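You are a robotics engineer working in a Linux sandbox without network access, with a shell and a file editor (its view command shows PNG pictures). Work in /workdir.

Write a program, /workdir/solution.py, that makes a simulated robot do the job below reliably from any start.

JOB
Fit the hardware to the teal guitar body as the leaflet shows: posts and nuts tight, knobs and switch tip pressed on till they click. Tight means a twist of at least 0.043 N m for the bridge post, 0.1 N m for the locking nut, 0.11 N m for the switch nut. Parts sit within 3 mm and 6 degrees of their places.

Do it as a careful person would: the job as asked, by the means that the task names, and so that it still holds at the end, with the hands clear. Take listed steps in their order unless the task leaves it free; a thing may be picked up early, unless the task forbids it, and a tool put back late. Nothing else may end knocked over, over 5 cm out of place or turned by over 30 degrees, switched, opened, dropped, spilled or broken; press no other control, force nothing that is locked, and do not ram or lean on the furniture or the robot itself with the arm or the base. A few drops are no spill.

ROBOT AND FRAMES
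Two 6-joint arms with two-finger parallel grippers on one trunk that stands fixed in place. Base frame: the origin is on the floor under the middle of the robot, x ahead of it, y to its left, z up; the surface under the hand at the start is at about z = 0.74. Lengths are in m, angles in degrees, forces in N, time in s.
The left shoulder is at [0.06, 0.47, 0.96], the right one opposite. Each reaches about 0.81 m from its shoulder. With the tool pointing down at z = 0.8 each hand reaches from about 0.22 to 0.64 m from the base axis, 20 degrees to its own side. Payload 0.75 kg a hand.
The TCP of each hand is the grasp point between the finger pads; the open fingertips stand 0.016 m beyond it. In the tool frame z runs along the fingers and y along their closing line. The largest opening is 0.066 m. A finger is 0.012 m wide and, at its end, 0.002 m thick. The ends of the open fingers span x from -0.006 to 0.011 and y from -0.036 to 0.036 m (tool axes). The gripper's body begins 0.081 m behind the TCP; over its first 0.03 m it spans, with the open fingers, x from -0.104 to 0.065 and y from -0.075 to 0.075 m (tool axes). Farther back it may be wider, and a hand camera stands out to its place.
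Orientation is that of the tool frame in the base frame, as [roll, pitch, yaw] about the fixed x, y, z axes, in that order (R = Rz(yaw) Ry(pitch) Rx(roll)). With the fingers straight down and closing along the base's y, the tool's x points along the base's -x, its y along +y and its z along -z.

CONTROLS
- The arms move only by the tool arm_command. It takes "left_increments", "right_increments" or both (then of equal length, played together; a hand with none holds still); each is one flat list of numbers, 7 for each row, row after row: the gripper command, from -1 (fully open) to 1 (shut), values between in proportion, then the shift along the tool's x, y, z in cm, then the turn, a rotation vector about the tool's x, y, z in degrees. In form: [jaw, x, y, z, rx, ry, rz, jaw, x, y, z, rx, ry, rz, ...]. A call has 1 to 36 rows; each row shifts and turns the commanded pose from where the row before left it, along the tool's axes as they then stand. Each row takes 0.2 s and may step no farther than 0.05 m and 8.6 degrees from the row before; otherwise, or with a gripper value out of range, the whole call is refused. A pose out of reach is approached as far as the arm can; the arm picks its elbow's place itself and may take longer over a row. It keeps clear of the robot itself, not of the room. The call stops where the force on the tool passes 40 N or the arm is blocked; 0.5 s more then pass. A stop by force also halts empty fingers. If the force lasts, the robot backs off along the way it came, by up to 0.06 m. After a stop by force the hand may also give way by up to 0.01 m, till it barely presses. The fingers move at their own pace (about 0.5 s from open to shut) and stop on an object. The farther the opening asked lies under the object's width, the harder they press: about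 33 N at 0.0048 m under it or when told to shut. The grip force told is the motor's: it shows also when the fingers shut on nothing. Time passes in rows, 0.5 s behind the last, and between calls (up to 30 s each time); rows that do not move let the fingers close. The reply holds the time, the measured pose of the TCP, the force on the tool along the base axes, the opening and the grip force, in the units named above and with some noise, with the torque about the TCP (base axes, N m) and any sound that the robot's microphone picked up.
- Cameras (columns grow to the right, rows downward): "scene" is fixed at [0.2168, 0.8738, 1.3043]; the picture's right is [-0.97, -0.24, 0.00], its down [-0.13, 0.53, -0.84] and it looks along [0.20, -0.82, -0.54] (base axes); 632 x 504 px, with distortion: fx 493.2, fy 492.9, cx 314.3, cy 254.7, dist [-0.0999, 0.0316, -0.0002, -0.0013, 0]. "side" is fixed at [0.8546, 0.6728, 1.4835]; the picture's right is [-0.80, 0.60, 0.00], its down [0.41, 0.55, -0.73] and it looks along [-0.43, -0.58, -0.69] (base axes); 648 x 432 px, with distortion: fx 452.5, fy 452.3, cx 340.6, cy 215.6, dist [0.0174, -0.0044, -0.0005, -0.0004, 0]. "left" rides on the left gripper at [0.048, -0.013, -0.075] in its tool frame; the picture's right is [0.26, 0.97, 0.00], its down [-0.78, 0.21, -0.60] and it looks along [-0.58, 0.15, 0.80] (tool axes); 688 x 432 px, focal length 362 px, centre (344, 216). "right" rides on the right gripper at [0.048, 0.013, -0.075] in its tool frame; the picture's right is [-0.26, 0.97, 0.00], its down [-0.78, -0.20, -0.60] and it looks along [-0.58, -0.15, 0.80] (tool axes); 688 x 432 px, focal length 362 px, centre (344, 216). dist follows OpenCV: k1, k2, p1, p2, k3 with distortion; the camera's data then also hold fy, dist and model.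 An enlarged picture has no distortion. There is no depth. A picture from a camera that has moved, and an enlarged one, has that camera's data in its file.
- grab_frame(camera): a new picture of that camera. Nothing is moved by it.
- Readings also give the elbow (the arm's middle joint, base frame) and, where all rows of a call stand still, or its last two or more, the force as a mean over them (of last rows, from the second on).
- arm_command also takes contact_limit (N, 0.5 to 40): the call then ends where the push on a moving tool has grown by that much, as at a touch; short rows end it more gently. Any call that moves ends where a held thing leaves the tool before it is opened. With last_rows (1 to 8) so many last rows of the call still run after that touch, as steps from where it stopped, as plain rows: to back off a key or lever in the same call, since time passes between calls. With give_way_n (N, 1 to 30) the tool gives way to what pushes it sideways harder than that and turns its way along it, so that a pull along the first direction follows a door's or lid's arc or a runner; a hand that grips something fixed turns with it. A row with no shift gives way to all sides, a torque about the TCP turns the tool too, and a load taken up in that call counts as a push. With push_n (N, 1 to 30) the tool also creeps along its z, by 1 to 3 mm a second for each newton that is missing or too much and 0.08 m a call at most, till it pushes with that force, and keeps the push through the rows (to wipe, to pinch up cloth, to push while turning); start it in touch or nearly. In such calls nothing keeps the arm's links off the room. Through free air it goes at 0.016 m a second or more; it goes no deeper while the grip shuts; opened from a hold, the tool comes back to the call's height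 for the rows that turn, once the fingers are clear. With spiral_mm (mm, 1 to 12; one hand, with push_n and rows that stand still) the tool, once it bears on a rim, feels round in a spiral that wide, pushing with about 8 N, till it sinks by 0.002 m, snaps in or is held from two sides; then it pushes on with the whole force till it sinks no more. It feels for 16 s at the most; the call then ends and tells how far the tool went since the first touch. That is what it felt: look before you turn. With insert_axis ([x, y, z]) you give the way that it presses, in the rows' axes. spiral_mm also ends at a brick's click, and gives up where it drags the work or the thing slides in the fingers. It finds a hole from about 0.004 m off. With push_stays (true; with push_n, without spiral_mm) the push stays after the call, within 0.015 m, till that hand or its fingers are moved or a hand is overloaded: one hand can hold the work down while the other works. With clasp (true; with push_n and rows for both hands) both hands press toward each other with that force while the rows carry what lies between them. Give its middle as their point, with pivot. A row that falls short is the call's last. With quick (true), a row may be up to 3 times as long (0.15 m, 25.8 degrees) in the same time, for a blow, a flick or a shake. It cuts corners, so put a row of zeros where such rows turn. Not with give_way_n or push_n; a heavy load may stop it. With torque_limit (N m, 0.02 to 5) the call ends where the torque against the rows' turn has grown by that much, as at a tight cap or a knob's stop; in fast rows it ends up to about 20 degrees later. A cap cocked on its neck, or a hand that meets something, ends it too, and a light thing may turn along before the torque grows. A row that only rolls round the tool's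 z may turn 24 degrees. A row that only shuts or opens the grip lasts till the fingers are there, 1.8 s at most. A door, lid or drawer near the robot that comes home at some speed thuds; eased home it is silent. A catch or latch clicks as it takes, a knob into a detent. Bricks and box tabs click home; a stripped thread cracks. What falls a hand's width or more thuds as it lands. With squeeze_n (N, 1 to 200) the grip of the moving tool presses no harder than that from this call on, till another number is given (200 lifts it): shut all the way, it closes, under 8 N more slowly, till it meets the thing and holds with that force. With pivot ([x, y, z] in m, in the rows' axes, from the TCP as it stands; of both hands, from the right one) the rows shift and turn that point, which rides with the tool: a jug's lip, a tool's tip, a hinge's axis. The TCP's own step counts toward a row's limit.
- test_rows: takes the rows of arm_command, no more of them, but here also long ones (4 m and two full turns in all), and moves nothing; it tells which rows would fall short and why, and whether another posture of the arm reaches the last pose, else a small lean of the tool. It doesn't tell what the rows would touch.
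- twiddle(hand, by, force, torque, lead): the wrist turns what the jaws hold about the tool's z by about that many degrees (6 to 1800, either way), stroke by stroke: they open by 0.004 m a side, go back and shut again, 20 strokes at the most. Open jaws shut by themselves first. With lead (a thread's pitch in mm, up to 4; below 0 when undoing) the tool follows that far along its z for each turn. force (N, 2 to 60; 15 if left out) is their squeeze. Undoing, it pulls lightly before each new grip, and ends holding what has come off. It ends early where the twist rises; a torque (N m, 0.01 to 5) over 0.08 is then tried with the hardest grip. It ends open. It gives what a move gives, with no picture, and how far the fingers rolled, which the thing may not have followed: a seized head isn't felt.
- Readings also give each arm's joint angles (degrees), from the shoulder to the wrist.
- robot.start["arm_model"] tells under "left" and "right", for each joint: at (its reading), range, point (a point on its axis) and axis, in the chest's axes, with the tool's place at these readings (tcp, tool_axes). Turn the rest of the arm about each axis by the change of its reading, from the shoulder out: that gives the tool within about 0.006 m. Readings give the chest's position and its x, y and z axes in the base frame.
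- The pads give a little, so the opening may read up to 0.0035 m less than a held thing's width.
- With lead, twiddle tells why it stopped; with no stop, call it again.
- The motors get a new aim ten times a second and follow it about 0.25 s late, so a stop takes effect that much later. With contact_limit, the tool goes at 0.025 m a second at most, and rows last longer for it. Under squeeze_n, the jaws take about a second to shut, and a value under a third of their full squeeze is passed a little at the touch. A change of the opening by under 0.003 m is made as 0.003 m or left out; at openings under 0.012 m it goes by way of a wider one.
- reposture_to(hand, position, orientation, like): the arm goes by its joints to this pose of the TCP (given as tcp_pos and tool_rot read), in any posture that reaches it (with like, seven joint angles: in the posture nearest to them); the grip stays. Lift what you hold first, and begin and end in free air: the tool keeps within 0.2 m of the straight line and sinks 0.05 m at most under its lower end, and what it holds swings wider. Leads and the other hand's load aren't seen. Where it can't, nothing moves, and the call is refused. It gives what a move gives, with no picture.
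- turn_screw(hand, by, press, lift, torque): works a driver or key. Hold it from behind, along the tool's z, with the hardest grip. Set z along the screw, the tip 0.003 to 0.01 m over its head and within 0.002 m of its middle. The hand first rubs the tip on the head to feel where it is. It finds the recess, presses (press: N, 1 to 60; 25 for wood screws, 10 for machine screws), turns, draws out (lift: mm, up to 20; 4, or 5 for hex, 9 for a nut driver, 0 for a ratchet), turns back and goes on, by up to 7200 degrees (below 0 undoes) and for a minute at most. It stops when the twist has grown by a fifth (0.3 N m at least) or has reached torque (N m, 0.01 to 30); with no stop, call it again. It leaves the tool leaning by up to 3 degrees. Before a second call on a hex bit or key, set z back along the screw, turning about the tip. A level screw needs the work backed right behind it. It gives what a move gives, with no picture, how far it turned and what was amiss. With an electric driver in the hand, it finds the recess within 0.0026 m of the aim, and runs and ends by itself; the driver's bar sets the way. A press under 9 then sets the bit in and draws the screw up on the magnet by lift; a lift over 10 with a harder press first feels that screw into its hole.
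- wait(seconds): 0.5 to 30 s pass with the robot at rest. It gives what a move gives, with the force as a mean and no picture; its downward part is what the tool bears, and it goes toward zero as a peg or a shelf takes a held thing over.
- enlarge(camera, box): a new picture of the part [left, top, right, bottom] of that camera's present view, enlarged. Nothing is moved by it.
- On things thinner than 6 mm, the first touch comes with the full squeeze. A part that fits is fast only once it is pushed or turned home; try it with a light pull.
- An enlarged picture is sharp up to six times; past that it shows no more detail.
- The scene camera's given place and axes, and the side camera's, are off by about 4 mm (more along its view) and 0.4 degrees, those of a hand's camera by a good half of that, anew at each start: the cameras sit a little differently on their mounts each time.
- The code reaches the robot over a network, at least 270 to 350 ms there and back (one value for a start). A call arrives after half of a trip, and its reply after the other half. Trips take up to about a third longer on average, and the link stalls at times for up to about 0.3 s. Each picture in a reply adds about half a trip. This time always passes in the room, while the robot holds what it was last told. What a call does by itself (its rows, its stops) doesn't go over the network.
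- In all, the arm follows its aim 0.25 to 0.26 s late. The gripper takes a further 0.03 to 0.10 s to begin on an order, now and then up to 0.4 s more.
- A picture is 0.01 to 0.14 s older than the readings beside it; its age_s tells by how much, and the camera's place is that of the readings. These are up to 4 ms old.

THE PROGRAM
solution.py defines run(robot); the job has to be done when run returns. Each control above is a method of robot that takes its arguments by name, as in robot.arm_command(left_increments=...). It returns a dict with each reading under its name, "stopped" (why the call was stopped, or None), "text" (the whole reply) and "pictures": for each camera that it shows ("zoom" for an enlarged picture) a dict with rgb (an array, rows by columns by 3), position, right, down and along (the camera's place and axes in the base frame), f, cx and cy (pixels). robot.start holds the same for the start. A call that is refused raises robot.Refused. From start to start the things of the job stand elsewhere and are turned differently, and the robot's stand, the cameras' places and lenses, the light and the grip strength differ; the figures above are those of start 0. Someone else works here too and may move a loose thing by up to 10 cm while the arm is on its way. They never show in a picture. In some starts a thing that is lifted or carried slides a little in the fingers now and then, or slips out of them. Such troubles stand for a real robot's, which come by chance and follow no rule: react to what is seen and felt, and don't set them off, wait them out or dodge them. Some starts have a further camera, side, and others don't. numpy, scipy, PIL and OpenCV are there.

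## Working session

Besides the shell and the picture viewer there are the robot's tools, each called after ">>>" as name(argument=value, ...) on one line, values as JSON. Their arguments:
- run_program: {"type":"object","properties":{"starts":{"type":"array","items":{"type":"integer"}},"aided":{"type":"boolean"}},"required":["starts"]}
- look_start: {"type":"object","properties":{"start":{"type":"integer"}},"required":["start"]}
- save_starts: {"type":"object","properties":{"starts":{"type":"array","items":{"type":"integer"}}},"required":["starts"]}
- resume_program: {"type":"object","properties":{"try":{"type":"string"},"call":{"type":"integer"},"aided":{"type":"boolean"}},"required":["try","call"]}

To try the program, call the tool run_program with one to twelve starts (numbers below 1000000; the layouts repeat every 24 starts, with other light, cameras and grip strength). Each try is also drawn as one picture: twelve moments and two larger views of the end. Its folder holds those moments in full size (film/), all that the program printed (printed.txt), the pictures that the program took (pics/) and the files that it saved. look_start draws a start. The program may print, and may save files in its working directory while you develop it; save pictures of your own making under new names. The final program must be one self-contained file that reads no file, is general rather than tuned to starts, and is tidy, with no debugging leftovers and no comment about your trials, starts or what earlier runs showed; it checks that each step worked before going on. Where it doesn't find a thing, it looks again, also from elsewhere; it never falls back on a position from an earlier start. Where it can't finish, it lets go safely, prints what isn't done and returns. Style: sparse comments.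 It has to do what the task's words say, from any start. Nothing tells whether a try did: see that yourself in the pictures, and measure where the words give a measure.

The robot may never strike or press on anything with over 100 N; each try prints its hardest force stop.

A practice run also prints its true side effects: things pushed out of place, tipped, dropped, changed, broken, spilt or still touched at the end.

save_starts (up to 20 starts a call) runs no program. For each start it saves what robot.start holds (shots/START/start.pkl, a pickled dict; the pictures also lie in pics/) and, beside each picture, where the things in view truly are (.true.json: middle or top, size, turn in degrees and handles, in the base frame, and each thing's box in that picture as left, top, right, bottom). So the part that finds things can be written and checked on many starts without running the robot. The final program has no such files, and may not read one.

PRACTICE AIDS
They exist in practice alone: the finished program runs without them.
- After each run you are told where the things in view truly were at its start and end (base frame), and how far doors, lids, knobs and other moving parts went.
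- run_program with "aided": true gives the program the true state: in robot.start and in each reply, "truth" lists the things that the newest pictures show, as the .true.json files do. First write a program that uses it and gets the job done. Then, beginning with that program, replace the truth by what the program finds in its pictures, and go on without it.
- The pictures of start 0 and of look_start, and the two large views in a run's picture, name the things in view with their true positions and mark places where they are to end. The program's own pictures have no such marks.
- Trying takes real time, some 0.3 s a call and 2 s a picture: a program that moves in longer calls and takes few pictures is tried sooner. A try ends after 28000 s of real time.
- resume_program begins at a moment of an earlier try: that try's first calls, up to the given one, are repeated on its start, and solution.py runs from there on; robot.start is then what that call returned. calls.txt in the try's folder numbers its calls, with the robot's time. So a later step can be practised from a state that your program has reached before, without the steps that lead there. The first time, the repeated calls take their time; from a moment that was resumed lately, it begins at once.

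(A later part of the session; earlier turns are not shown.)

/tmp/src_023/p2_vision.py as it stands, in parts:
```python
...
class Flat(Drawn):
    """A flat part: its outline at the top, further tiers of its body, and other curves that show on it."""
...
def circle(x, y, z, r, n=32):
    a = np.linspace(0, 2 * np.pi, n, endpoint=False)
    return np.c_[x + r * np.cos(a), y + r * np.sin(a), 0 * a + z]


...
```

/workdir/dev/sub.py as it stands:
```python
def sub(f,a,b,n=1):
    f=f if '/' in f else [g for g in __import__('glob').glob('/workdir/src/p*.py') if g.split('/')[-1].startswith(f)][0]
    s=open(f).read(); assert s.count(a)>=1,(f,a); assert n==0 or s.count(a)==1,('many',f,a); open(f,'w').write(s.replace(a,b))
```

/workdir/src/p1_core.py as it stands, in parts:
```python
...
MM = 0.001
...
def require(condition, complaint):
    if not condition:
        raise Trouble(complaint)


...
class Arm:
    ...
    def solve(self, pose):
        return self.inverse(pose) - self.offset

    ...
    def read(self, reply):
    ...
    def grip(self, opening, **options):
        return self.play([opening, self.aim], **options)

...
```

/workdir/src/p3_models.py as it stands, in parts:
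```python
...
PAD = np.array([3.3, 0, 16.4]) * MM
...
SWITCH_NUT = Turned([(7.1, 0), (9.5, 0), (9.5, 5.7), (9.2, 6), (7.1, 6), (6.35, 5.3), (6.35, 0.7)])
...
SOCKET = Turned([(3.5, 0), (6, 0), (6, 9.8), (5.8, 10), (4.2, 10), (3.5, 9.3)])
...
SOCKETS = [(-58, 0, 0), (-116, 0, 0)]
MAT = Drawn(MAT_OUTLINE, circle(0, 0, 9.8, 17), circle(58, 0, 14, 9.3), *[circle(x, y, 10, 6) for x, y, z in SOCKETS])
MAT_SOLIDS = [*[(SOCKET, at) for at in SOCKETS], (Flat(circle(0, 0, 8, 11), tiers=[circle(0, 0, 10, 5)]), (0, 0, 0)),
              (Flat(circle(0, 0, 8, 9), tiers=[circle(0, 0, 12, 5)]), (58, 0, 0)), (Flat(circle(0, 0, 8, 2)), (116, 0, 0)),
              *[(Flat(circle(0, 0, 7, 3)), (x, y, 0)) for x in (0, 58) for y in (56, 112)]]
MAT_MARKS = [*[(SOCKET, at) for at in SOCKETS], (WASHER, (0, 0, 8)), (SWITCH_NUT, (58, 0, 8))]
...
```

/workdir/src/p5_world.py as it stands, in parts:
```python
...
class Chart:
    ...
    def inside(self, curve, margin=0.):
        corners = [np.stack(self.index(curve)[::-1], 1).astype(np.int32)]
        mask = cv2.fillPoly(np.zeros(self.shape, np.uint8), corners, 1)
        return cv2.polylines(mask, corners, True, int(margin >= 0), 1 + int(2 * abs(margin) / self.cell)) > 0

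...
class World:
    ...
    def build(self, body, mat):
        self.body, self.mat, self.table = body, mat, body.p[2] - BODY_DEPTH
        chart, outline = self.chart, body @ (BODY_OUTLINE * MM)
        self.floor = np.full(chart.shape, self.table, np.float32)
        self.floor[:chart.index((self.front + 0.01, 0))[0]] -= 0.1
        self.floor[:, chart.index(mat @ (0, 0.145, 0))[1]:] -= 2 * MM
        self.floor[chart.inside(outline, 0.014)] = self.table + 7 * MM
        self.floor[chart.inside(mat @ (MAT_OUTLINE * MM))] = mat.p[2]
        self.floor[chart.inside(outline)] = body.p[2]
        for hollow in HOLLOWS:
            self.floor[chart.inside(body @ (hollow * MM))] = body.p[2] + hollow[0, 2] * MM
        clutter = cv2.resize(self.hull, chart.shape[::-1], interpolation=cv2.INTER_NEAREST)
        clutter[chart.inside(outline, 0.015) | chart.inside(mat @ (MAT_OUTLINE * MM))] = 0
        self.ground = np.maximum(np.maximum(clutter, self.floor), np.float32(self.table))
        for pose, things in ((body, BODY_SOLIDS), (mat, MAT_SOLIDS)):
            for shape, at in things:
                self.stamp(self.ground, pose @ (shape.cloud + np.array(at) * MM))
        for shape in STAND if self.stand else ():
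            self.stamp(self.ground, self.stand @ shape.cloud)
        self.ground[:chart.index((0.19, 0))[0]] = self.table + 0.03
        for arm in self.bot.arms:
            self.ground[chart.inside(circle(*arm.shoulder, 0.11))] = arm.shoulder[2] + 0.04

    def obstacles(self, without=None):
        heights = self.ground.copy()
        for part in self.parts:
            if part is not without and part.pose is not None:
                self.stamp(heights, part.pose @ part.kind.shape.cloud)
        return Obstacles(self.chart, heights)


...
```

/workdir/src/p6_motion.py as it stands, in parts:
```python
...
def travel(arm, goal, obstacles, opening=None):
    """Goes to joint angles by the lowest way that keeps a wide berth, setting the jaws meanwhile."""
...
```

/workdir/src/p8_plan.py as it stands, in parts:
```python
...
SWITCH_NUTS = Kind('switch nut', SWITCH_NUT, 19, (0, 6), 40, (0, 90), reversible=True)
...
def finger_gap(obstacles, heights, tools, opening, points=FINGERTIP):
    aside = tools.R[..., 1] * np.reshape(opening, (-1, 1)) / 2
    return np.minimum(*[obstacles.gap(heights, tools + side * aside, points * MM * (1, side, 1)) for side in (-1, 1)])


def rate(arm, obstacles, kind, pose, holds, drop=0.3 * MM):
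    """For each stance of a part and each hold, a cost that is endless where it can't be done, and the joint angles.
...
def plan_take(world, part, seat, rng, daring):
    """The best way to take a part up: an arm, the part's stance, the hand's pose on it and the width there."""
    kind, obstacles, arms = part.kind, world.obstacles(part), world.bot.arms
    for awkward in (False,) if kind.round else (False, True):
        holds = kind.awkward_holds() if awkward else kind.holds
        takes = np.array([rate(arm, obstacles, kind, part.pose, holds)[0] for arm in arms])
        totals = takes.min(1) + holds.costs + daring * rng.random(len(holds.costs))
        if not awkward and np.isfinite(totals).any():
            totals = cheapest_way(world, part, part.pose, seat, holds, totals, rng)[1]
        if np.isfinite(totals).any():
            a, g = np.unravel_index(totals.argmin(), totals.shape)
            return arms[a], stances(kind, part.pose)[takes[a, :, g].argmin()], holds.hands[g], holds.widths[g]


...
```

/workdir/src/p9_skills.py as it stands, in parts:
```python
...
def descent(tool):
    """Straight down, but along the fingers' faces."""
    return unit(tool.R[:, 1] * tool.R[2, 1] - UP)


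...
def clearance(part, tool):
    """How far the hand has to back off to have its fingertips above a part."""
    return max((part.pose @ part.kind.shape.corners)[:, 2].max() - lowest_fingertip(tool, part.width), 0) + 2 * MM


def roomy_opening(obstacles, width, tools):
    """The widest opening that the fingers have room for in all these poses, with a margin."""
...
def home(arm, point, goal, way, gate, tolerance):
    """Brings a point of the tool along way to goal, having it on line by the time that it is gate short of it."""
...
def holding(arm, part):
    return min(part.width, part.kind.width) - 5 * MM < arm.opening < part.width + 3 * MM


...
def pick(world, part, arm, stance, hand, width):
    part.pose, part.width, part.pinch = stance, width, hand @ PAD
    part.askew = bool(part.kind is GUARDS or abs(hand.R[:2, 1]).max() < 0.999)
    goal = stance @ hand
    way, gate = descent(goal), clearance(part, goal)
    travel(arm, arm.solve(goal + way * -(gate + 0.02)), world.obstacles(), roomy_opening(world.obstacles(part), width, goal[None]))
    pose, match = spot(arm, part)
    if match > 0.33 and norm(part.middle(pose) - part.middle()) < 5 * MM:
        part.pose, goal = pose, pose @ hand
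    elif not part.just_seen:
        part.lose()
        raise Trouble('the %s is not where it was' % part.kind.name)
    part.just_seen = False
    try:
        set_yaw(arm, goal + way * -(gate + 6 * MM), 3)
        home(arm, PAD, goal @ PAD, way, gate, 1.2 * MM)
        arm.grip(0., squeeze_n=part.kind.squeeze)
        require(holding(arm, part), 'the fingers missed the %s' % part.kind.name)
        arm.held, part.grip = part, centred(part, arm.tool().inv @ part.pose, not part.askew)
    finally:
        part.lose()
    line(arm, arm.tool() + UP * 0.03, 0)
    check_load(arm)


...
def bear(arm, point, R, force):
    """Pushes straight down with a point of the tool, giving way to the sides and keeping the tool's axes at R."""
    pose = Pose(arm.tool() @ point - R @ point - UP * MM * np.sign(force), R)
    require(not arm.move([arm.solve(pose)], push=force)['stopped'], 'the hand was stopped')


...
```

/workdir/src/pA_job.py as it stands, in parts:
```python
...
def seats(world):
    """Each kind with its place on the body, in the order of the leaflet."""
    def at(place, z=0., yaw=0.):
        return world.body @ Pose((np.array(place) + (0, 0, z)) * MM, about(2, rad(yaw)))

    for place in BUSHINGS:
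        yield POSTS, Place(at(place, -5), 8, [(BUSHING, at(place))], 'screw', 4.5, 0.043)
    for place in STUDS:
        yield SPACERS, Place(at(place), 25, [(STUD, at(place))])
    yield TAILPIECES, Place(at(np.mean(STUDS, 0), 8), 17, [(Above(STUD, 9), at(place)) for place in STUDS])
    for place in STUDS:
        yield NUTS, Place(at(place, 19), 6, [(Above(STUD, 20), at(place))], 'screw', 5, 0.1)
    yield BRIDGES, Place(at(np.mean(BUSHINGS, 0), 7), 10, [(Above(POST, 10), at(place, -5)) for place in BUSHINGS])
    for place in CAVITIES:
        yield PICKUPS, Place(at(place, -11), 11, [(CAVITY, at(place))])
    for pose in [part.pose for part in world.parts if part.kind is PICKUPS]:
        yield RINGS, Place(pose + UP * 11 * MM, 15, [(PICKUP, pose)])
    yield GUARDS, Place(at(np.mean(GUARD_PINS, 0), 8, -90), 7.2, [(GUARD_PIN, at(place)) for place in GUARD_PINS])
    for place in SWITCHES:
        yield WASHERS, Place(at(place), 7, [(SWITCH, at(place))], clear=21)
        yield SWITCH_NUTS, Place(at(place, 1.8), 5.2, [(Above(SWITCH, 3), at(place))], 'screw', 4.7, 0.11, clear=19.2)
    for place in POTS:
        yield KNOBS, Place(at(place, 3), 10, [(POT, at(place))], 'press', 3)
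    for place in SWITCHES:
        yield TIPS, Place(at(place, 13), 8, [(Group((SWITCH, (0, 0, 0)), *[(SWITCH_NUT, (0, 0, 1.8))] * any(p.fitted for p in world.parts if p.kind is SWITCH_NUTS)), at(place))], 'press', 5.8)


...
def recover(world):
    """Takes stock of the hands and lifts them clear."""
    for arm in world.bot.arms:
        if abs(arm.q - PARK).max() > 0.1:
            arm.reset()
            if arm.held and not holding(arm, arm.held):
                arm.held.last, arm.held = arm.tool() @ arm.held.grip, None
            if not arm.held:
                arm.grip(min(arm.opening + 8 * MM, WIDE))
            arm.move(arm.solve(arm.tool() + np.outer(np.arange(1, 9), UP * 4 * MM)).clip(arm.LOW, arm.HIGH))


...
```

```bash
cd /workdir && cat dev/x3.py dev/x4.py dev/mk.py dev/truthworld.py; grep -v nudge runs/025_start7/out.txt | head -80
```

```text
def fingerprint(start):
    return tuple(np.round(start['pictures']['scene']['position'], 3).tolist())
def shape_name(s):
    if isinstance(s, Above): return (shape_name(s.shape), s.z / MM)
    return next((k for k, v in globals().items() if v is s), None)
TAG = ['']
def brief(r):
    if isinstance(r, Pose): return 'P%s tilt %.1f yaw %.1f' % (np.round(r.p / MM, 1), angle_between(r.axis, UP), bearing(r.R[:, 0]))
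    if isinstance(r, Place): return 'Place(%s)' % brief(r.pose)
    if isinstance(r, Arm): return r.side
    if isinstance(r, (tuple, list)): return '(' + ', '.join(brief(x) for x in r) + ')'
    if isinstance(r, np.ndarray) and r.ndim: return str(np.round(r / MM, 2))
    if isinstance(r, (float, np.floating)): return '%.4g' % r
    return str(r)
def trace(name, extra=None):
    f = globals()[name]
    def g(*a, **k):
        TAG.append(name); t = NOW[0]
        try:
            r = f(*a, **k)
            say('  ' * (len(TAG) - 2) + name, '%.0fs' % (NOW[0] - t), '' if r is None else brief(r), extra(*a) if extra else '')
            return r
        except Trouble as e:
            say('  ' * (len(TAG) - 2) + name, 'TROUBLE', e); raise
        finally: TAG.pop()
    globals()[name] = g
def instrument():
    look, fit0, nudge = Arm.look, fit, Arm.nudge
    def look2(self, *a, **k):
        p = look(self, *a, **k); p.idx = len(SHOTS); keep(TAG[-1], p, fits=[]); return p
    Arm.look = look2
    def fit2(pictures, shape, *a, **k):
        r = fit0(pictures, shape, *a, **k)
        if len(pictures) == 1 and hasattr(pictures[0], 'idx'):
            SHOTS[pictures[0].idx]['fits'].append((shape_name(shape), r[0].p, r[0].R, r[1], r[2], a[0].p, a[0].R))
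        return r
    globals()['fit'] = fit2
    def nudge2(self, point, shift, *a, **k):
        p = self.tool() @ point; r = nudge(self, point, shift, *a, **k)
        say('          nudge', shift / MM, 'got', (self.tool() @ point - p) / MM, 'strain', self.strain() / MM, 'F', self.force); return r
    Arm.nudge = nudge2
    rev = revolve
    def revolve2(arm, tool, axis, angles, rise=0., push=0.):
        rev(arm, tool, axis, angles, rise, push)
        if rise <= 0: say('          revolve %.0f..%.0f' % (angles[0], angles[-1]), 'lag', deg(arm.aim - arm.q), 'tq %.3f' % arm.torque[2], arm.force, 'open %.1f sq %.0f' % (arm.opening / MM, arm.squeeze), 'at', (arm.tool() @ PAD - axis) / MM)
    globals()['revolve'] = revolve2
    bear0 = bear
    def bear2(arm, point, R, force):
        p = arm.tool() @ point; bear0(arm, point, R, force)
        say('          bear %.1f' % force, 'got', (arm.tool() @ point - p) / MM, 'z %.1f' % ((arm.tool() @ point)[2] / MM), 'turn', deg(rotvec(arm.tool().R @ R.T)), 'F', arm.force, 'lead', deg(arm.aim - arm.q))
    globals()['bear'] = bear2
    hand = lambda arm: 'q%s open %.1f sq %.0f' % (np.round(deg(arm.q)), arm.opening / MM, arm.squeeze)
    trace('spot', lambda arm, part, *a: 's%d was %s' % (len(SHOTS) - 1, brief(part.pose)))
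    trace('check_load', lambda arm: 's%d grip %s axis %s %s' % (len(SHOTS) - 1, (arm.held.grip.p - PAD) / MM, arm.held.grip.axis, hand(arm)))
    trace('aim_by', lambda *a: 's%d' % (len(SHOTS) - 1))
    trace('home', lambda arm, point, goal, *a: 'miss %s' % ((goal - arm.tool() @ point) / MM))
    trace('set_yaw', lambda arm, pose, *a: 'miss %s turn %s' % ((pose.p - arm.tool().p) / MM, deg(rotvec(pose.R @ arm.tool().R.T))))
    trace('travel', lambda arm, *a: arm.side + ' ' + hand(arm))
    trace('plan_take', lambda w, part, *a: part.kind.name)
    for n in 'settle plan_place stir lift_off lay_down confirm hunt sink put press start_thread pick set_down fit_part recover search examine best_stroke screw let_go'.split(): trace(n)
def park(world):
    for arm in world.bot.arms: travel(arm, PARK, world.obstacles())
def main(robot):
    bot = Bot(robot); key = fingerprint(robot.start); n, tasks = TASKS[key]
    if n in STATES:
        world = load_state(bot, base64.b64decode(STATES[n]))
        if 'resume' in tasks:
            for arm, jaw, aim, bias in zip(bot.arms, *[world.saved[k] for k in ('jaw', 'aim', 'bias')]): arm.jaw, arm.aim, arm.bias = jaw, aim, bias
        else:
            for arm in bot.arms: arm.reset(); arm.move([PARK])
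    else:
        world = survey(bot); open('state.bin', 'wb').write(save_state(world))
        for p in world.parts: say(p.kind.name, None if p.pose is None else (p.middle() / MM, round(angle_between(p.pose.axis, UP))))
    instrument(); rng = np.random.default_rng(0); t0 = NOW[0]
    call0 = Bot.call
    def limited(self, name, **kw):
        if NOW[0] > LIMIT: raise TimeoutError
        return call0(self, name, **kw)
    Bot.call = limited
    for kind, seat in seats(world):
        name = [k for k, v in globals().items() if v is kind][0]
        if tasks.count(name) or 'ALL' in tasks:
            if name in tasks: tasks.remove(name)
            say('=====', name)
            try: fit_part(world, kind, seat, rng)
            except Trouble as e: say('GAVE UP', e); break
            open('state_%d.bin' % NOW[1], 'wb').write(save_state(world)); dump()
    withdraw(world)

def witness(arm, X, half=0.022):
    other = [a for a in arm.bot.arms if a is not arm][0]
    best = None
    for yaw in range(-180, 180, 5):
        for lean in (15, 25, 35):
            for d in (0.28, 0.33, 0.38):
                R = hand_axes(yaw, lean, 0); pose = Pose(X - R @ (other.eye() @ (unit([0, -0.3, 1]) * d)), R); q = other.solve(pose)
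                if other.room(q) > 8 and pose.p[2] > 0.87 and abs(other.tool(q).p - pose.p).max() < MM:
                    c = abs(heading(yaw) @ arm.tool().R[:, 1]) + d - lean / 200
                    if best is None or c < best[0]: best = c, q
    if best:
        other.move([best[1]], rest=2); other.look(X, half); other.move([PARK])
_instrument = instrument
def instrument():
    _instrument()
    sink0, press0, thread0 = settle, press, start_thread
    seen = {}
    def shoot(arm, tag, other=True):
        part = arm.held
        if part and part.kind in (TIPS, SWITCH_NUTS, GUARDS):
            X = (arm.tool() @ part.grip).p
            if X[2] > 0.7895 and seen.setdefault(part.kind, 0) < 7:
                seen[part.kind] += 1; TAG.append(tag)
                arm.look(X, part.kind.shape.radius + 0.012, True)
                if other and part.kind is not GUARDS: witness(arm, X)
                TAG.pop(); say('        shot', tag, len(SHOTS) - 1, 'part at', X / MM)
    def sink2(arm, *a):
        r = sink0(arm, *a); shoot(arm, 'sunk'); return r
    def press2(arm, *a):
        r = press0(arm, *a); shoot(arm, 'pressed'); return r
    def thread2(w, arm, *a):
        r = thread0(w, arm, *a); shoot(arm, 'threaded'); return r
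    globals().update(settle=sink2, press=press2, start_thread=thread2)
# usage: mk.py LIMIT driver.py 7:POSTS,POSTS 16:KNOBS ...
import sys,pickle,base64,os,subprocess,numpy as np
T={};S={}
for a in sys.argv[3:]:
    n,t=a.split(':')[:2]; n=int(n); st=pickle.load(open('/workdir/shots/%d/start.pkl'%n,'rb'))
    T[tuple(np.round(st['pictures']['scene']['position'],3).tolist())]=(n,t.split(','))
    f=a.split(':')[2] if a.count(':')>1 else '/workdir/states/%d.bin'%n
    if os.path.exists(f): S[n]=base64.b64encode(open(f,'rb').read()).decode()
open('/tmp/tasks.py','w').write('\nLIMIT=%s\nTASKS=%r\nSTATES=%r\n'%(sys.argv[1],T,S))
subprocess.run(['/workdir/dev/build.sh','dev/state.py',*sys.argv[2].split(','),'/tmp/tasks.py'])
exec(open('/workdir/dev/off.py').read()); exec(open('/workdir/dev/state.py').read())
import json
def truth(n):
    seen={}
    for f in glob.glob('/workdir/shots/%d/pics/*.true.json'%n):
        t=json.load(open(f)); t=t if isinstance(t,list) else t.get('things',t)
        for x in t: seen[(x['name'],tuple(x.get('centre',x.get('top',[]))))]=x
    return list(seen.values())
def truthworld(n):
    b=fakebot(n); T=truth(n); w=World.__new__(World); w.bot,w.chart,w.parts,w.stand=b,Chart(0,MM),[],None
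    W=np.array([x for x in T if x['name']=='switch washer'][0]['centre'])
    w.hull=np.zeros(Chart(0,4*MM).shape,np.float32); w.front=W[0]-.19
    K={'bridge':BRIDGES,'tailpiece':TAILPIECES,'covered pickup':PICKUPS,'pickup ring':RINGS,'finger guard':GUARDS}
    for x in T:
        if x['name'] in K:
            k=K[x['name']]; w.parts.append(Part(k,Pose((*x['centre'][:2],x['foot_top_z'][0]),about(2,rad(x['yaw']+90*(k is not GUARDS))))))
            if k is GUARDS: w.stand=w.parts[-1].pose
    w.build(Pose((W[0]+.005,W[1]-.24,.789)),Pose((W[0],W[1],.75)))
    return w
def hold_brief(stance,hand,width):
    t=stance@hand; y=hand.R[:,1]
    return 'lean%.0f roll%.0f skew%.0f w%.1f at%s'%(angle_between(t.axis,-UP),deg(np.arcsin(y[2])),wrap(2*(bearing(y)-90))/2,width/MM,np.round(hand@PAD/MM))
def simulate(w,part,seat,rng,verbose=False):
    out=[]
    for hop in range(4):
        t=time.time(); take=plan_take(w,part,seat,rng,0); t1=time.time()-t
        if not take: out.append('NO PLAN'); break
        arm,stance,hand,width=take; arm.q=arm.solve(stance@hand); part.grip,part.width,arm.held,part.pose=hand.inv,width,part,None
        place=plan_place(w,arm,seat,rng); arm.held=None
        out.append('%s %s room%.0f -> %s %.0f+%.0fs'%(arm.side[0],hold_brief(stance,hand,width),arm.room(arm.q),'NO PLACE' if place is None else 'SEAT' if place is seat else np.round(place.pose.p/MM),t1,time.time()-t-t1))
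        if place is None: break
        cost=rate_place(arm,w.obstacles(),part.kind,place,Holds(part.hold()))[:,0]; part.pose=stances(part.kind,place.pose)[cost.argmin()]
        if place is seat: out[-1]+=' lean%.0f'%angle_between((part.pose@hand).axis,-UP); break
    part.pose=seat.pose; part.fitted=True
    return out
if __name__=='__main__':
  rng=np.random.default_rng(0)
  for n in map(int,sys.argv[1:]):
    w=truthworld(n); b=w.bot
    for kind,seat in seats(w):
        parts=[p for p in w.parts if p.kind is kind and not p.fitted]
        if not parts: continue
        part=parts[0]; r=(part.pose.p-b.right.shoulder)*(1,1,0)
        where='%s d%.3f ang%.0f'%(kind.name,norm(r),abs(wrap(2*(bearing(part.pose.R[:,0])-bearing(r)))/2))
        out=simulate(w,part,seat,rng)
        if norm(r)>.585 or 'SEAT' not in out[-1]: print(n,where,' | '.join(out),flush=True)
[4 8s] ===== WASHERS
[4 8s]   plan_take 0s (left, P[482.8 311.3 759.8] tilt 180.0 yaw 164.6, P[ -3.3   0.  -14.7] tilt 0.0 yaw 0.0, 0.034) switch washer
[5 13s]     travel 5s  left q[20. 34. 92. -0. 54.  7.] open 48.1 sq 0
[6 13s]     spot 0s (P[482.8 311.6 759.8] tilt 180.0 yaw 164.7, 0.8019) s0 was P[482.8 311.3 759.8] tilt 180.0 yaw 164.6
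[7 15s]     set_yaw 2s  miss [-0.68  0.91 -0.91] turn [ 0.05  0.4  -0.1 ]
[9 18s]     home 3s  miss [0.78 0.31 0.18]
[12 23s]     check_load 0s 0.8584 s1 grip [-2.56  0.16 -2.94] axis [-0.01  0.    1.  ] q[20. 33. 94. -0. 53.  7.] open 31.9 sq 9
[12 23s]   pick 15s  
[12 23s]   plan_place 0s Place(P[332.    0.  740.1] tilt 0.0 yaw 0.0) 
[13 30s]         travel 7s  left q[61. 51. 65.  0. 63. 77.] open 31.9 sq 10
[13 30s]       aim_by 7s [0. 0. 0.] s1
[14 30s]       check_load 0s 0.8025 s2 grip [-2.64  0.21 -2.76] axis [-0.01  0.01  1.  ] q[61. 51. 66.  0. 63. 77.] open 31.9 sq 10
[15 32s]       set_yaw 2s  miss [ 0.1  -0.63 -0.33] turn [ 0.12  0.05 -0.15]
[21 41s]       home 8s  miss [ 0.1  -1.21  1.23]
[23 44s]       sink 3s  
[23 44s]     put 21s [0. 0. 0.] 
[25 46s]     let_go 2s  
[27 49s]     spot 0s (P[331.1   2.1 741.3] tilt 180.0 yaw -165.0, 0.6818) s3 was P[332.    0.  741.9] tilt 180.0 yaw -165.0
[27 49s]   set_down 26s  
[27 49s]   plan_take 0s  switch washer
[30 55s]   recover 6s  
[31 57s]       travel 2s  left q[58. 41. 74. 15. 57. 85.] open 55.9 sq 0
[33 63s]       travel 6s  left q[ 63.  18. 106. -11.  36. -66.] open 55.9 sq 0
[35 67s]       travel 4s  left q[  50.   39.   69.   17.   68. -161.] open 55.9 sq 0
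[36 67s]     confirm 12s  
[36 67s]   search 12s  
[36 67s]   plan_take 0s  switch washer
[39 73s]   recover 6s  
[40 76s]       travel 3s  left q[ 50.  26.  92.  19.  54. -90.] open 63.8 sq 0
[42 81s]       travel 5s  left q[66. 32. 77. -6. 60. 39.] open 63.8 sq 0
[44 86s]       travel 5s  left q[ 67.  57.  39. -11.  77. 146.] open 63.8 sq 0
[45 86s]     confirm 12s  
[45 86s]   search 12s  
[45 86s]   plan_take 0s  switch washer
[48 92s]   recover 6s  
[49 95s]       travel 3s  left q[ 40.  47.  59.  27.  79. 144.] open 63.8 sq 0
[51 100s]       travel 5s  left q[50. 44. 71. 26. 64. 42.] open 63.8 sq 0
[53 106s]       travel 7s  left q[ 56.  27. 102.  10.  31. -85.] open 63.8 sq 0
[54 106s]     confirm 14s  
[54 106s]   search 14s  
[54 106s]   plan_take 0s  switch washer
[57 112s]   recover 6s  
[58 115s]       travel 2s  left q[ 49.  45.  63.  14.  83. -64.] open 63.8 sq 0
[60 120s]       travel 5s  left q[ 54.  23. 102.  20.  44.  28.] open 63.8 sq 0
[62 124s]       travel 4s  left q[ 71.  38.  81. -26.  51. 155.] open 63.8 sq 0
[63 124s]     confirm 12s  
[63 124s]   search 12s  
[63 124s]   plan_take 0s  switch washer
[66 130s]   recover 6s  
[67 133s]       travel 3s  left q[ 52.  56.  44.  17.  75. 148.] open 63.8 sq 0
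[69 138s]       travel 6s  left q[69. 43. 62. -1. 73. 60.] open 63.8 sq 0
[71 145s]       travel 7s  left q[ 68.  25. 106. -46.  27. -99.] open 63.8 sq 0
[72 145s]     confirm 15s  
[72 145s]   search 15s  
[72 145s]   plan_take 0s  switch washer
[75 152s]   recover 6s  
[76 154s]       travel 3s  left q[  68.   61.   32.  -22.   96. -139.] open 63.8 sq 0
[78 158s]       travel 4s  left q[ 75.  41.  71. -21.  79. -18.] open 63.8 sq 0
[80 166s]       travel 7s  left q[ 41.  30.  93.  41.  51. 117.] open 63.8 sq 0
[81 166s]     confirm 14s  
[81 166s]   search 14s  
[81 166s]   plan_take 0s  switch washer
[84 172s]   recover 6s  
[85 174s]       travel 2s  left q[ 53.  37.  81.  18.  53. 136.] open 63.8 sq 0
[87 179s]       travel 6s  left q[66. 35. 85. -9. 47. 20.] open 63.8 sq 0
[89 183s]       travel 4s  left q[ 56.  24. 101.   3.  43. -84.] open 63.8 sq 0
[90 183s]     confirm 12s  
[90 183s]   search 12s  
[90 183s]   plan_take 0s  switch washer
[93 189s]   recover 6s  
[94 192s]       travel 3s  left q[  57.   55.   42.   -3.   84. -133.] open 63.8 sq 0
[96 198s]       travel 6s  left q[55. 35. 74. 10. 67. 38.] open 63.8 sq 0
[98 203s]       travel 5s  left q[ 70.  53.  43. -21.  79. 154.] open 63.8 sq 0
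[99 203s]     confirm 14s  
[99 203s]   search 14s  
[99 203s]   plan_take 0s  switch washer
[102 209s]   recover 6s  
[103 211s]       travel 2s  left q[ 71.  59.  43. -26.  86. 147.] open 63.8 sq 0
[105 215s]       travel 4s  left q[59. 32. 86.  3. 53. 73.] open 63.8 sq 0
[107 222s]       travel 7s  left q[  54.   39.   76.   10.   51. -160.] open 63.8 sq 0
```

```bash
cd /workdir && cat dev/sub.py && cat > /tmp/e.py <<'EOF'
exec(open('/workdir/dev/sub.py').read())
sub('p8',"takes = np.array([rate(arm, obstacles, kind, part.pose, holds)[0] for arm in arms])",
         "takes = np.array([rate(arm, obstacles, kind, part.pose, holds, MM)[0][:len(kind.spins.R)] for arm in arms])")
sub('p9',"""    way, gate = descent(goal), clearance(part, goal)
    travel(arm, arm.solve(goal + way * -(gate + 0.02)), world.obstacles(), roomy_opening(world.obstacles(part), width, goal[None]))
""","""    way, gate, obstacles = descent(goal), clearance(part, goal), world.obstacles(part)
    travel(arm, arm.solve(goal + way * -(gate + 0.02)), world.obstacles(), roomy_opening(obstacles, width, goal[None]))
""")
sub('p9',"""        home(arm, PAD, goal @ PAD, way, gate, 1.2 * MM)
        arm.grip(0., squeeze_n=part.kind.squeeze)
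        require(holding(arm, part), 'the fingers missed""","""        home(arm, PAD, goal @ PAD, way, gate, 1.2 * MM)
        if gate < 5.5 * MM and finger_gap(obstacles, obstacles.close, goal[None], width)[0] < 1.2 * MM:
            bear(arm, PAD, goal.R, 2)
        arm.grip(0., squeeze_n=part.kind.squeeze)
        require(holding(arm, part), 'the fingers missed""")
sub('pA',"            if not arm.held:\n                arm.grip(min","            if not arm.held and arm.jaw == 1:\n                arm.grip(min")
sub('p5',"""        self.floor[chart.inside(outline)] = body.p[2]
""","""        for shape, at in MAT_STANDS:
            self.floor[chart.inside(mat @ (shape.corners + np.array(at) * MM))] = mat.p[2] + 8 * MM
        self.floor[chart.inside(outline)] = body.p[2]
""")
sub('p3',"""MAT_SOLIDS = [*[(SOCKET, at) for at in SOCKETS], (Flat(circle(0, 0, 8, 11), tiers=[circle(0, 0, 10, 5)]), (0, 0, 0)),
              (Flat(circle(0, 0, 8, 9), tiers=[circle(0, 0, 12, 5)]), (58, 0, 0)), (Flat(circle(0, 0, 8, 2)), (116, 0, 0)),
""","""MAT_STANDS = [(Flat(circle(0, 0, 8, r), tiers=[circle(0, 0, top, 5)]), (x, 0, 0)) for x, r, top in ((0, 11, 10), (58, 9, 12))]
MAT_SOLIDS = [*[(SOCKET, at) for at in SOCKETS], *MAT_STANDS, (Flat(circle(0, 0, 8, 2)), (116, 0, 0)),
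""")
sub('p5',"self.floor[chart.inside(mat @ (shape.corners + np.array(at) * MM))]","self.floor[chart.inside(mat @ ((shape.curves[0] + at) * MM))]")
EOF
python /tmp/e.py && cat dev/state.py | head -60; cat dev/build.sh
```

```text
def sub(f,a,b,n=1):
    f=f if '/' in f else [g for g in __import__('glob').glob('/workdir/src/p*.py') if g.split('/')[-1].startswith(f)][0]
    s=open(f).read(); assert s.count(a)>=1,(f,a); assert n==0 or s.count(a)==1,('many',f,a); open(f,'w').write(s.replace(a,b))
import base64, zlib
def save_state(w):
    P = lambda p: None if p is None else (p.p, p.R)
    arms = w.bot.arms
    return zlib.compress(pickle.dumps(dict(cal=[np.r_[a.offset, a.mount] for a in arms], body=P(w.body), mat=P(w.mat), hull=w.hull, front=w.front, stand=P(w.stand),
        parts=[(p.kind.name, P(p.pose), P(p.grip), P(p.last), p.fitted, p.moved) for p in w.parts], more=[(p.pinch, p.width, p.askew, p.turned) for p in w.parts], held=[w.parts.index(a.held) if a.held else None for a in arms], jaw=[a.jaw for a in arms], aim=[a.aim for a in arms], bias=[a.bias for a in arms])))
def load_state(bot, blob):
    d = pickle.loads(zlib.decompress(blob)); P = lambda p: Pose(*p) if isinstance(p, tuple) else None
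    kinds = {k.name: k for k in globals().values() if isinstance(k, Kind)}
    w = World.__new__(World); w.bot, w.chart, w.hull, w.front, w.parts = bot, Chart(0, MM), d['hull'], d['front'], []
    for name, pose, grip, last, fitted, moved in d['parts']:
        p = Part(kinds[name], P(pose)); p.grip, p.last, p.fitted, p.moved = P(grip), P(last), fitted, moved; w.parts.append(p)
    for p, m in zip(w.parts, d.get('more', ())): p.pinch, p.width, p.askew, p.turned = m
    w.stand = P(d['stand']) if 'stand' in d else [p.pose for p in w.parts if p.kind is GUARDS][0]
    for a, c, h in zip(bot.arms, d['cal'], d['held']): a.offset, a.mount, a.held = c[:6], c[6:], None if h is None else w.parts[h]
    w.build(P(d['body']), P(d['mat'])); w.saved = d
    return w
#!/bin/bash
cd /workdir; cat src/p*.py dev/devrun.py "$@" > solution.py; python -m py_compile solution.py && wc -l solution.py
```

```bash
cd /workdir && cat > /tmp/e.py <<'EOF'
exec(open('/workdir/dev/sub.py').read())
sub('pA',"*[(SWITCH_NUT, (0, 0, 1.8))] * any(p.fitted for p in world.parts if p.kind is SWITCH_NUTS))","(SWITCH_NUT, (0, 0, 1.8)))")
EOF
python /tmp/e.py && python dev/mk.py 700 dev/x3.py,dev/x4.py 7:WASHERS,SWITCH_NUTS,TIPS 16:WASHERS,SWITCH_NUTS,TIPS 4:WASHERS,SWITCH_NUTS,TIPS 9:WASHERS,SWITCH_NUTS,TIPS && (OMP_NUM_THREADS=1 timeout 500 python dev/dry.py 7; grep -v nudge /tmp/dry7/out.txt | cut -c1-170 | head -70)
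```

```text
2365 solution.py
[4 8s] ===== WASHERS
[4 8s]   plan_take 0s (left, P[482.8 311.3 758. ] tilt 0.0 yaw -15.0, P[ 3.3  0.  16.5] tilt 180.0 yaw 180.0, 0.034) switch washer
[5 11s]     travel 3s  left q[20. 34. 93. -0. 53.  7.] open 48.0 sq 0
[6 11s]     spot 0s (P[482.8 311.3 758. ] tilt 0.0 yaw -15.0, 0.8) s0 was P[482.8 311.3 758. ] tilt 0.0 yaw -15.0
[7 13s]     set_yaw 2s  miss [ 0. -0.  0.] turn [-0. -0.  0.]
[9 16s]     home 3s  miss [ 0.02 -0.03 -0.09]
[12 19s]     check_load 0s 0.8 s1 grip [-0.03  0.    0.19] axis [-0.  0. -1.] q[20. 33. 93. -0. 54.  7.] open 34.0 sq 0
[12 19s]   pick 11s  
[12 19s]   plan_place 0s Place(P[332.    0.  740.1] tilt 0.0 yaw 0.0) 
[13 24s]         travel 5s  left q[61. 50. 67. -0. 63. 78.] open 34.0 sq 0
[13 24s]       aim_by 5s [0. 0. 0.] s1
[14 24s]       check_load 0s 0.8 s2 grip [-0.03  0.    0.19] axis [-0. -0. -1.] q[61. 50. 67. -0. 63. 78.] open 34.0 sq 0
[15 27s]       set_yaw 2s  miss [-0.02 -0.01 -0.  ] turn [-0.    0.01  0.  ]
[17 30s]       home 3s  miss [-0.02 -0.02 -0.01]
[18 31s]       sink 1s  
[18 31s]     put 12s [0. 0. 0.] 
[19 32s]     let_go 1s  
[21 35s]     spot 0s (P[332.    0.  740.1] tilt 0.0 yaw 15.0, 0.8) s3 was P[332.    0.  740.1] tilt 0.0 yaw 15.0
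[21 35s]   set_down 15s  
[21 35s]   plan_take 0s (right, P[332.    0.  740.1] tilt 0.0 yaw 15.0, P[ 3.9  0.  17.1] tilt 172.5 yaw 180.0, 0.034) switch washer
[22 40s]       travel 5s  left q[  5. -10.  95.   0.  85.  -0.] open 48.0 sq 0
[23 45s]     travel 10s  right q[62. 47. 70. -6. 55. 52.] open 48.0 sq 0
[24 45s]     spot 0s (P[332.    0.  740.1] tilt 0.0 yaw 15.0, 0.8) s4 was P[332.    0.  740.1] tilt 0.0 yaw 15.0
[25 47s]     set_yaw 2s  miss [-0. -0. -0.] turn [-0.  0. -0.]
[27 50s]     home 3s  miss [-0.   -0.01  0.11]
[28 51s]           bear 2.0 got [-0.91 -1.63 -4.04] z 736.4 turn [-0.35  0.19 -0.  ] F [0 0 0] lead [ 0.25 -0.45 -0.13 -0.13 -0.22  0.33]
[31 54s]     check_load 0s 0.8 s5 grip [ 1.01 -0.   -3.85] axis [-0.13 -0.   -0.99] q[62. 47. 70. -6. 56. 52.] open 34.0 sq 0
[31 54s]   pick 20s  
[31 54s]   plan_place 0s  
[32 58s]     travel 4s  right q[53. 47. 60. -4. 64. 41.] open 34.0 sq 0
[38 66s]     sink 8s  
[39 67s]     let_go 1s  
[40 70s]   lay_down 16s  
[41 73s]       travel 3s  right q[ 53.  41.  50.  -2.  88. -14.] open 48.0 sq 0
[43 78s]       travel 5s  right q[  41.   51.   41.   15.   77. -147.] open 48.0 sq 0
[45 86s]       travel 8s  right q[ 67.  49.  44. -28.  86. 154.] open 48.0 sq 0
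[46 86s]     confirm 16s  
[46 86s]   search 16s  
[46 86s]   plan_take 0s (right, P[416.1 -32.1 794.5] tilt 0.5 yaw 55.2, P[ 1.8  0.  17.5] tilt 165.0 yaw 180.0, 0.034) switch washer
[47 92s]     travel 6s  right q[51. 40. 74.  2. 48. -4.] open 48.0 sq 0
[48 92s]     spot 0s (P[416.1 -32.1 794.5] tilt 0.5 yaw 55.2, 0.8) s9 was P[416.1 -32.1 794.5] tilt 0.5 yaw 55.2
[49 94s]     set_yaw 2s  miss [-0. -0. -0.] turn [-0.  0. -0.]
[51 97s]     home 3s  miss [0.05 0.02 0.21]
[54 100s]     check_load 0s 0.8 s10 grip [ 2.83  0.   -0.11] axis [-0.25  0.   -0.97] q[51. 40. 73.  2. 50. -4.] open 34.0 sq 0
[54 100s]   pick 14s  
[54 100s]   plan_place 0s Place(P[ 560.6 -136.3  789.1] tilt 0.0 yaw -0.4) 
[55 104s]         travel 3s  right q[34. 51. 53. -0. 59.  6.] open 34.0 sq 0
[56 104s]       aim_by 3s [0. 0. 0.] s11
[57 104s]       check_load 0s 0.8 s12 grip [ 2.83  0.   -0.11] axis [-0.25 -0.   -0.97] q[34. 51. 53. -0. 59.  6.] open 34.0 sq 0
[58 106s]       set_yaw 3s  miss [0. 0. 0.] turn [ 0. -0. -0.]
[60 109s]       home 3s  miss [ 0.04 -0.01  0.16]
[63 114s]       home 5s  miss [ 0.1  -0.02 -0.08]
[66 118s]       sink 4s  
[66 118s]       settle 0s -0.0002579 
[66 118s]     put 17s [0. 0. 0.] 
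[67 119s]     let_go 1s  
[69 121s]     spot 0s (P[ 560.6 -136.3  789.1] tilt 0.0 yaw 30.0, 0.8) s13 was P[ 560.6 -136.3  789.1] tilt 0.0 yaw 30.0
[69 121s]   set_down 21s  
[69 121s] fit_part 113s  
[69 121s] ===== SWITCH_NUTS
[69 121s]   plan_take 0s (left, P[540.8 310.9 758. ] tilt 0.0 yaw -15.0, P[ 3.3  0.  18.6] tilt 180.0 yaw 180.0, 0.019) switch nut
[70 125s]       travel 4s  right q[  5. -10.  95.  -0.  85.   0.] open 48.0 sq 0
[71 128s]     travel 7s  left q[18. 42. 76. -0. 62.  5.] open 33.0 sq 0
[72 128s]     spot 0s (P[540.8 310.9 758. ] tilt 0.0 yaw -15.0, 0.8) s14 was P[540.8 310.9 758. ] tilt 0.0 yaw -15.0
[73 131s]     set_yaw 2s  miss [ 0. -0.  0.] turn [-0. -0.  0.]
[75 134s]     home 3s  miss [ 0.01 -0.02 -0.46]
[78 137s]     check_load 0s 0.8 s15 grip [-0.01  0.    2.66] axis [-0.  0. -1.] q[18. 42. 76. -0. 63.  5.] open 19.0 sq 0
[78 137s]   pick 16s  
[78 137s]   plan_place 0s Place(P[332.    0.  740.1] tilt 0.0 yaw 0.0) 
[79 142s]         travel 5s  left q[ 61.  51.  64.  -0.  64. -27.] open 19.0 sq 0
```

>>> run_program(starts=[7,16,4,9], aided=true)

```text
start 7: the program ran to its end; ended at 682 s after 343 calls; force stops 0; side effects: none; picture: runs/026_start7/film.png
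truly, at the start (base frame, m): covered pickup middle [0.359, -0.239, 0.753], turned -64.0 degrees; pickup ring middle [0.527, -0.258, 0.744], turned -78.0 degrees; brass spacer middle [0.362, 0.337, 0.754], turned -36.0 degrees; covered pickup middle [0.347, -0.334, 0.753], turned 87.0 degrees; pickup ring middle [0.552, -0.362, 0.744], turned -178.0 degrees; brass spacer middle [0.654, 0.324, 0.744], turned 127.0 degrees; bridge middle [0.395, -0.412, 0.746], turned 68.0 degrees; tailpiece middle [0.49, -0.413, 0.747], turned -168.0 degrees; switch washer middle [0.485, 0.314, 0.759], turned -90.0 degrees; finger guard middle [0.644, -0.365, 0.755], turned -73.0 degrees; bridge post middle [0.572, 0.382, 0.758], turned 141.0 degrees; locking nut middle [0.571, 0.445, 0.756], turned -114.0 degrees; bridge post middle [0.383, 0.381, 0.758], turned -132.0 degrees; locking nut middle [0.748, 0.252, 0.746], turned -85.0 degrees; control knob middle [0.689, 0.398, 0.747], turned 17.0 degrees; control knob middle [0.311, 0.324, 0.747], turned -94.0 degrees
truly, at the end (base frame, m): covered pickup middle [0.359, -0.239, 0.753], turned -64.0 degrees; pickup ring middle [0.527, -0.258, 0.744], turned -78.0 degrees; brass spacer middle [0.362, 0.337, 0.754], turned -36.0 degrees; covered pickup middle [0.347, -0.334, 0.753], turned 87.0 degrees; pickup ring middle [0.552, -0.362, 0.744], turned -178.0 degrees; brass spacer middle [0.654, 0.324, 0.744], turned 127.0 degrees; bridge middle [0.395, -0.412, 0.746], turned 68.0 degrees; tailpiece middle [0.49, -0.413, 0.747], turned -168.0 degrees; switch washer middle [0.566, -0.133, 0.791], turned -88.0 degrees; finger guard middle [0.644, -0.365, 0.755], turned -73.0 degrees; bridge post middle [0.565, 0.374, 0.758],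 turned -134.0 degrees; locking nut middle [0.571, 0.445, 0.756], turned -114.0 degrees; bridge post middle [0.388, 0.373, 0.758], turned -56.0 degrees; locking nut middle [0.748, 0.252, 0.746], turned -85.0 degrees; control knob middle [0.689, 0.398, 0.747], turned 17.0 degrees; control knob middle [0.311, 0.324, 0.747], turned -94.0 degrees

start 16: the program ran to its end; ended at 702 s after 406 calls; force stops 0; side effects: none; picture: runs/026_start16/film.png
truly, at the start (base frame, m): covered pickup middle [0.525, -0.399, 0.753], turned 22.0 degrees; pickup ring middle [0.493, -0.282, 0.744], turned 117.0 degrees; brass spacer middle [0.344, 0.393, 0.754], turned 101.0 degrees; covered pickup middle [0.403, -0.242, 0.753], turned -170.0 degrees; pickup ring middle [0.334, -0.276, 0.744], turned -174.0 degrees; brass spacer middle [0.382, 0.325, 0.754], turned 14.0 degrees; bridge middle [0.695, -0.33, 0.746], turned -160.0 degrees; tailpiece middle [0.351, -0.44, 0.747], turned -162.0 degrees; switch washer middle [0.485, 0.314, 0.759], turned -90.0 degrees; finger guard middle [0.61, -0.303, 0.755], turned -85.0 degrees; bridge post middle [0.614, 0.439, 0.758], turned -48.0 degrees; locking nut middle [0.325, 0.43, 0.746], turned -177.0 degrees; bridge post middle [0.674, 0.351, 0.748], turned -13.0 degrees; locking nut middle [0.325, 0.303, 0.746], turned -106.0 degrees; control knob middle [0.432, 0.394, 0.757], turned -13.0 degrees; control knob middle [0.588, 0.309, 0.757], turned -30.0 degrees
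truly, at the end (base frame, m): covered pickup middle [0.525, -0.399, 0.753], turned 22.0 degrees; pickup ring middle [0.493, -0.282, 0.744], turned 117.0 degrees; brass spacer middle [0.343, 0.394, 0.754], turned 101.0 degrees; covered pickup middle [0.403, -0.242, 0.753], turned -170.0 degrees; pickup ring middle [0.334, -0.276, 0.744], turned -174.0 degrees; brass spacer middle [0.381, 0.326, 0.754], turned 14.0 degrees; bridge middle [0.695, -0.33, 0.746], turned -160.0 degrees; tailpiece middle [0.351, -0.44, 0.747], turned -162.0 degrees; switch washer middle [0.538, -0.142, 0.791], turned -2.0 degrees; finger guard middle [0.61, -0.303, 0.755], turned -85.0 degrees; bridge post middle [0.606, 0.429, 0.758], turned -124.0 degrees; locking nut middle [0.325, 0.43, 0.746], turned -177.0 degrees; bridge post middle [0.674, 0.351, 0.748], turned -13.0 degrees; locking nut middle [0.325, 0.303, 0.746], turned -106.0 degrees; control knob middle [0.431, 0.395, 0.757], turned -13.0 degrees; control knob middle [0.587, 0.309, 0.757], turned -30.0 degrees
the switch nut does not go onto its place; trying again
the switch nut did not catch; trying again
the switch nut did not catch; trying again
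the switch nut did not catch; trying again
the switch nut did not catch; trying again
the switch nut did not catch; trying again
the switch nut did not catch; trying again
the switch nut did not catch; trying again
the switch nut did not catch; trying again
the switch nut has shifted in the fingers; trying again
the switch nut did not catch; trying again
the switch nut did not catch; trying again

start 4: the program ran to its end; ended at 659 s after 319 calls; force stops 0; side effects: none; picture: runs/026_start4/film.png
truly, at the start (base frame, m): covered pickup middle [0.298, -0.294, 0.753], turned -83.0 degrees; pickup ring middle [0.328, -0.524, 0.744], turned -75.0 degrees; brass spacer middle [0.253, 0.182, 0.744], turned 52.0 degrees; covered pickup middle [0.417, -0.303, 0.753], turned -85.0 degrees; pickup ring middle [0.322, -0.392, 0.744], turned 153.0 degrees; brass spacer middle [0.264, 0.365, 0.744], turned -129.0 degrees; bridge middle [0.517, -0.491, 0.746], turned 122.0 degrees; tailpiece middle [0.421, -0.532, 0.747], turned -164.0 degrees; switch washer middle [0.435, 0.264, 0.759], turned -90.0 degrees; finger guard middle [0.55, -0.348, 0.755], turned -99.0 degrees; bridge post middle [0.356, 0.214, 0.748], turned 178.0 degrees; locking nut middle [0.499, 0.22, 0.746], turned 21.0 degrees; bridge post middle [0.566, 0.214, 0.748], turned 179.0 degrees; locking nut middle [0.512, 0.379, 0.756], turned 26.0 degrees; control knob middle [0.689, 0.341, 0.747], turned -45.0 degrees; control knob middle [0.339, 0.299, 0.757], turned 77.0 degrees
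truly, at the end (base frame, m): covered pickup middle [0.298, -0.294, 0.753], turned -83.0 degrees; pickup ring middle [0.328, -0.524, 0.744], turned -75.0 degrees; brass spacer middle [0.253, 0.182, 0.744], turned 52.0 degrees; covered pickup middle [0.417, -0.303, 0.753], turned -85.0 degrees; pickup ring middle [0.322, -0.392, 0.744], turned 153.0 degrees; brass spacer middle [0.264, 0.365, 0.744], turned -129.0 degrees; bridge middle [0.517, -0.491, 0.746], turned 122.0 degrees; tailpiece middle [0.421, -0.532, 0.747], turned -164.0 degrees; switch washer middle [0.517, -0.183, 0.791], turned 129.0 degrees; finger guard middle [0.55, -0.348, 0.755], turned -99.0 degrees; bridge post middle [0.356, 0.214, 0.748], turned 178.0 degrees; locking nut middle [0.499, 0.22, 0.746], turned 21.0 degrees; bridge post middle [0.566, 0.214, 0.748], turned 179.0 degrees; locking nut middle [0.511, 0.376, 0.756], turned 26.0 degrees; control knob middle [0.689, 0.341, 0.747], turned -45.0 degrees; control knob middle [0.338, 0.297, 0.757], turned 77.0 degrees
the fingers missed the switch washer; trying again

start 9: the program ran to its end; ended at 703 s after 381 calls; force stops 0; side effects: none; picture: runs/026_start9/film.png
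truly, at the start (base frame, m): covered pickup middle [0.612, -0.172, 0.753], turned 96.0 degrees; pickup ring middle [0.439, -0.198, 0.744], turned -127.0 degrees; brass spacer middle [0.503, 0.518, 0.744], turned -112.0 degrees; covered pickup middle [0.452, -0.339, 0.753], turned 86.0 degrees; pickup ring middle [0.417, -0.421, 0.744], turned 63.0 degrees; brass spacer middle [0.669, 0.252, 0.744], turned -105.0 degrees; bridge middle [0.497, -0.279, 0.746], turned 97.0 degrees; tailpiece middle [0.735, -0.247, 0.747], turned 127.0 degrees; switch washer middle [0.485, 0.364, 0.759], turned -90.0 degrees; finger guard middle [0.618, -0.302, 0.755], turned -72.0 degrees; bridge post middle [0.491, 0.435, 0.758], turned -71.0 degrees; locking nut middle [0.307, 0.27, 0.746], turned -88.0 degrees; bridge post middle [0.688, 0.408, 0.748], turned -92.0 degrees; locking nut middle [0.575, 0.356, 0.756], turned 119.0 degrees; control knob middle [0.302, 0.46, 0.747], turned -150.0 degrees; control knob middle [0.359, 0.449, 0.757], turned 12.0 degrees
truly, at the end (base frame, m): covered pickup middle [0.612, -0.172, 0.753], turned 96.0 degrees; pickup ring middle [0.439, -0.198, 0.744], turned -127.0 degrees; brass spacer middle [0.503, 0.518, 0.744], turned -112.0 degrees; covered pickup middle [0.452, -0.339, 0.753], turned 86.0 degrees; pickup ring middle [0.417, -0.421, 0.744], turned 63.0 degrees; brass spacer middle [0.669, 0.252, 0.744], turned -105.0 degrees; bridge middle [0.497, -0.279, 0.746], turned 97.0 degrees; tailpiece middle [0.735, -0.247, 0.747], turned 127.0 degrees; switch washer middle [0.567, -0.083, 0.778], turned -63.0 degrees; finger guard middle [0.618, -0.302, 0.755], turned -72.0 degrees; bridge post middle [0.487, 0.43, 0.758], turned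 -126.0 degrees; locking nut middle [0.307, 0.27, 0.746], turned -88.0 degrees; bridge post middle [0.688, 0.408, 0.748], turned -92.0 degrees; locking nut middle [0.575, 0.356, 0.756], turned 119.0 degrees; control knob middle [0.302, 0.46, 0.747], turned -150.0 degrees; control knob middle [0.359, 0.449, 0.757], turned 12.0 degrees
the switch tip is not where it was; trying again
```

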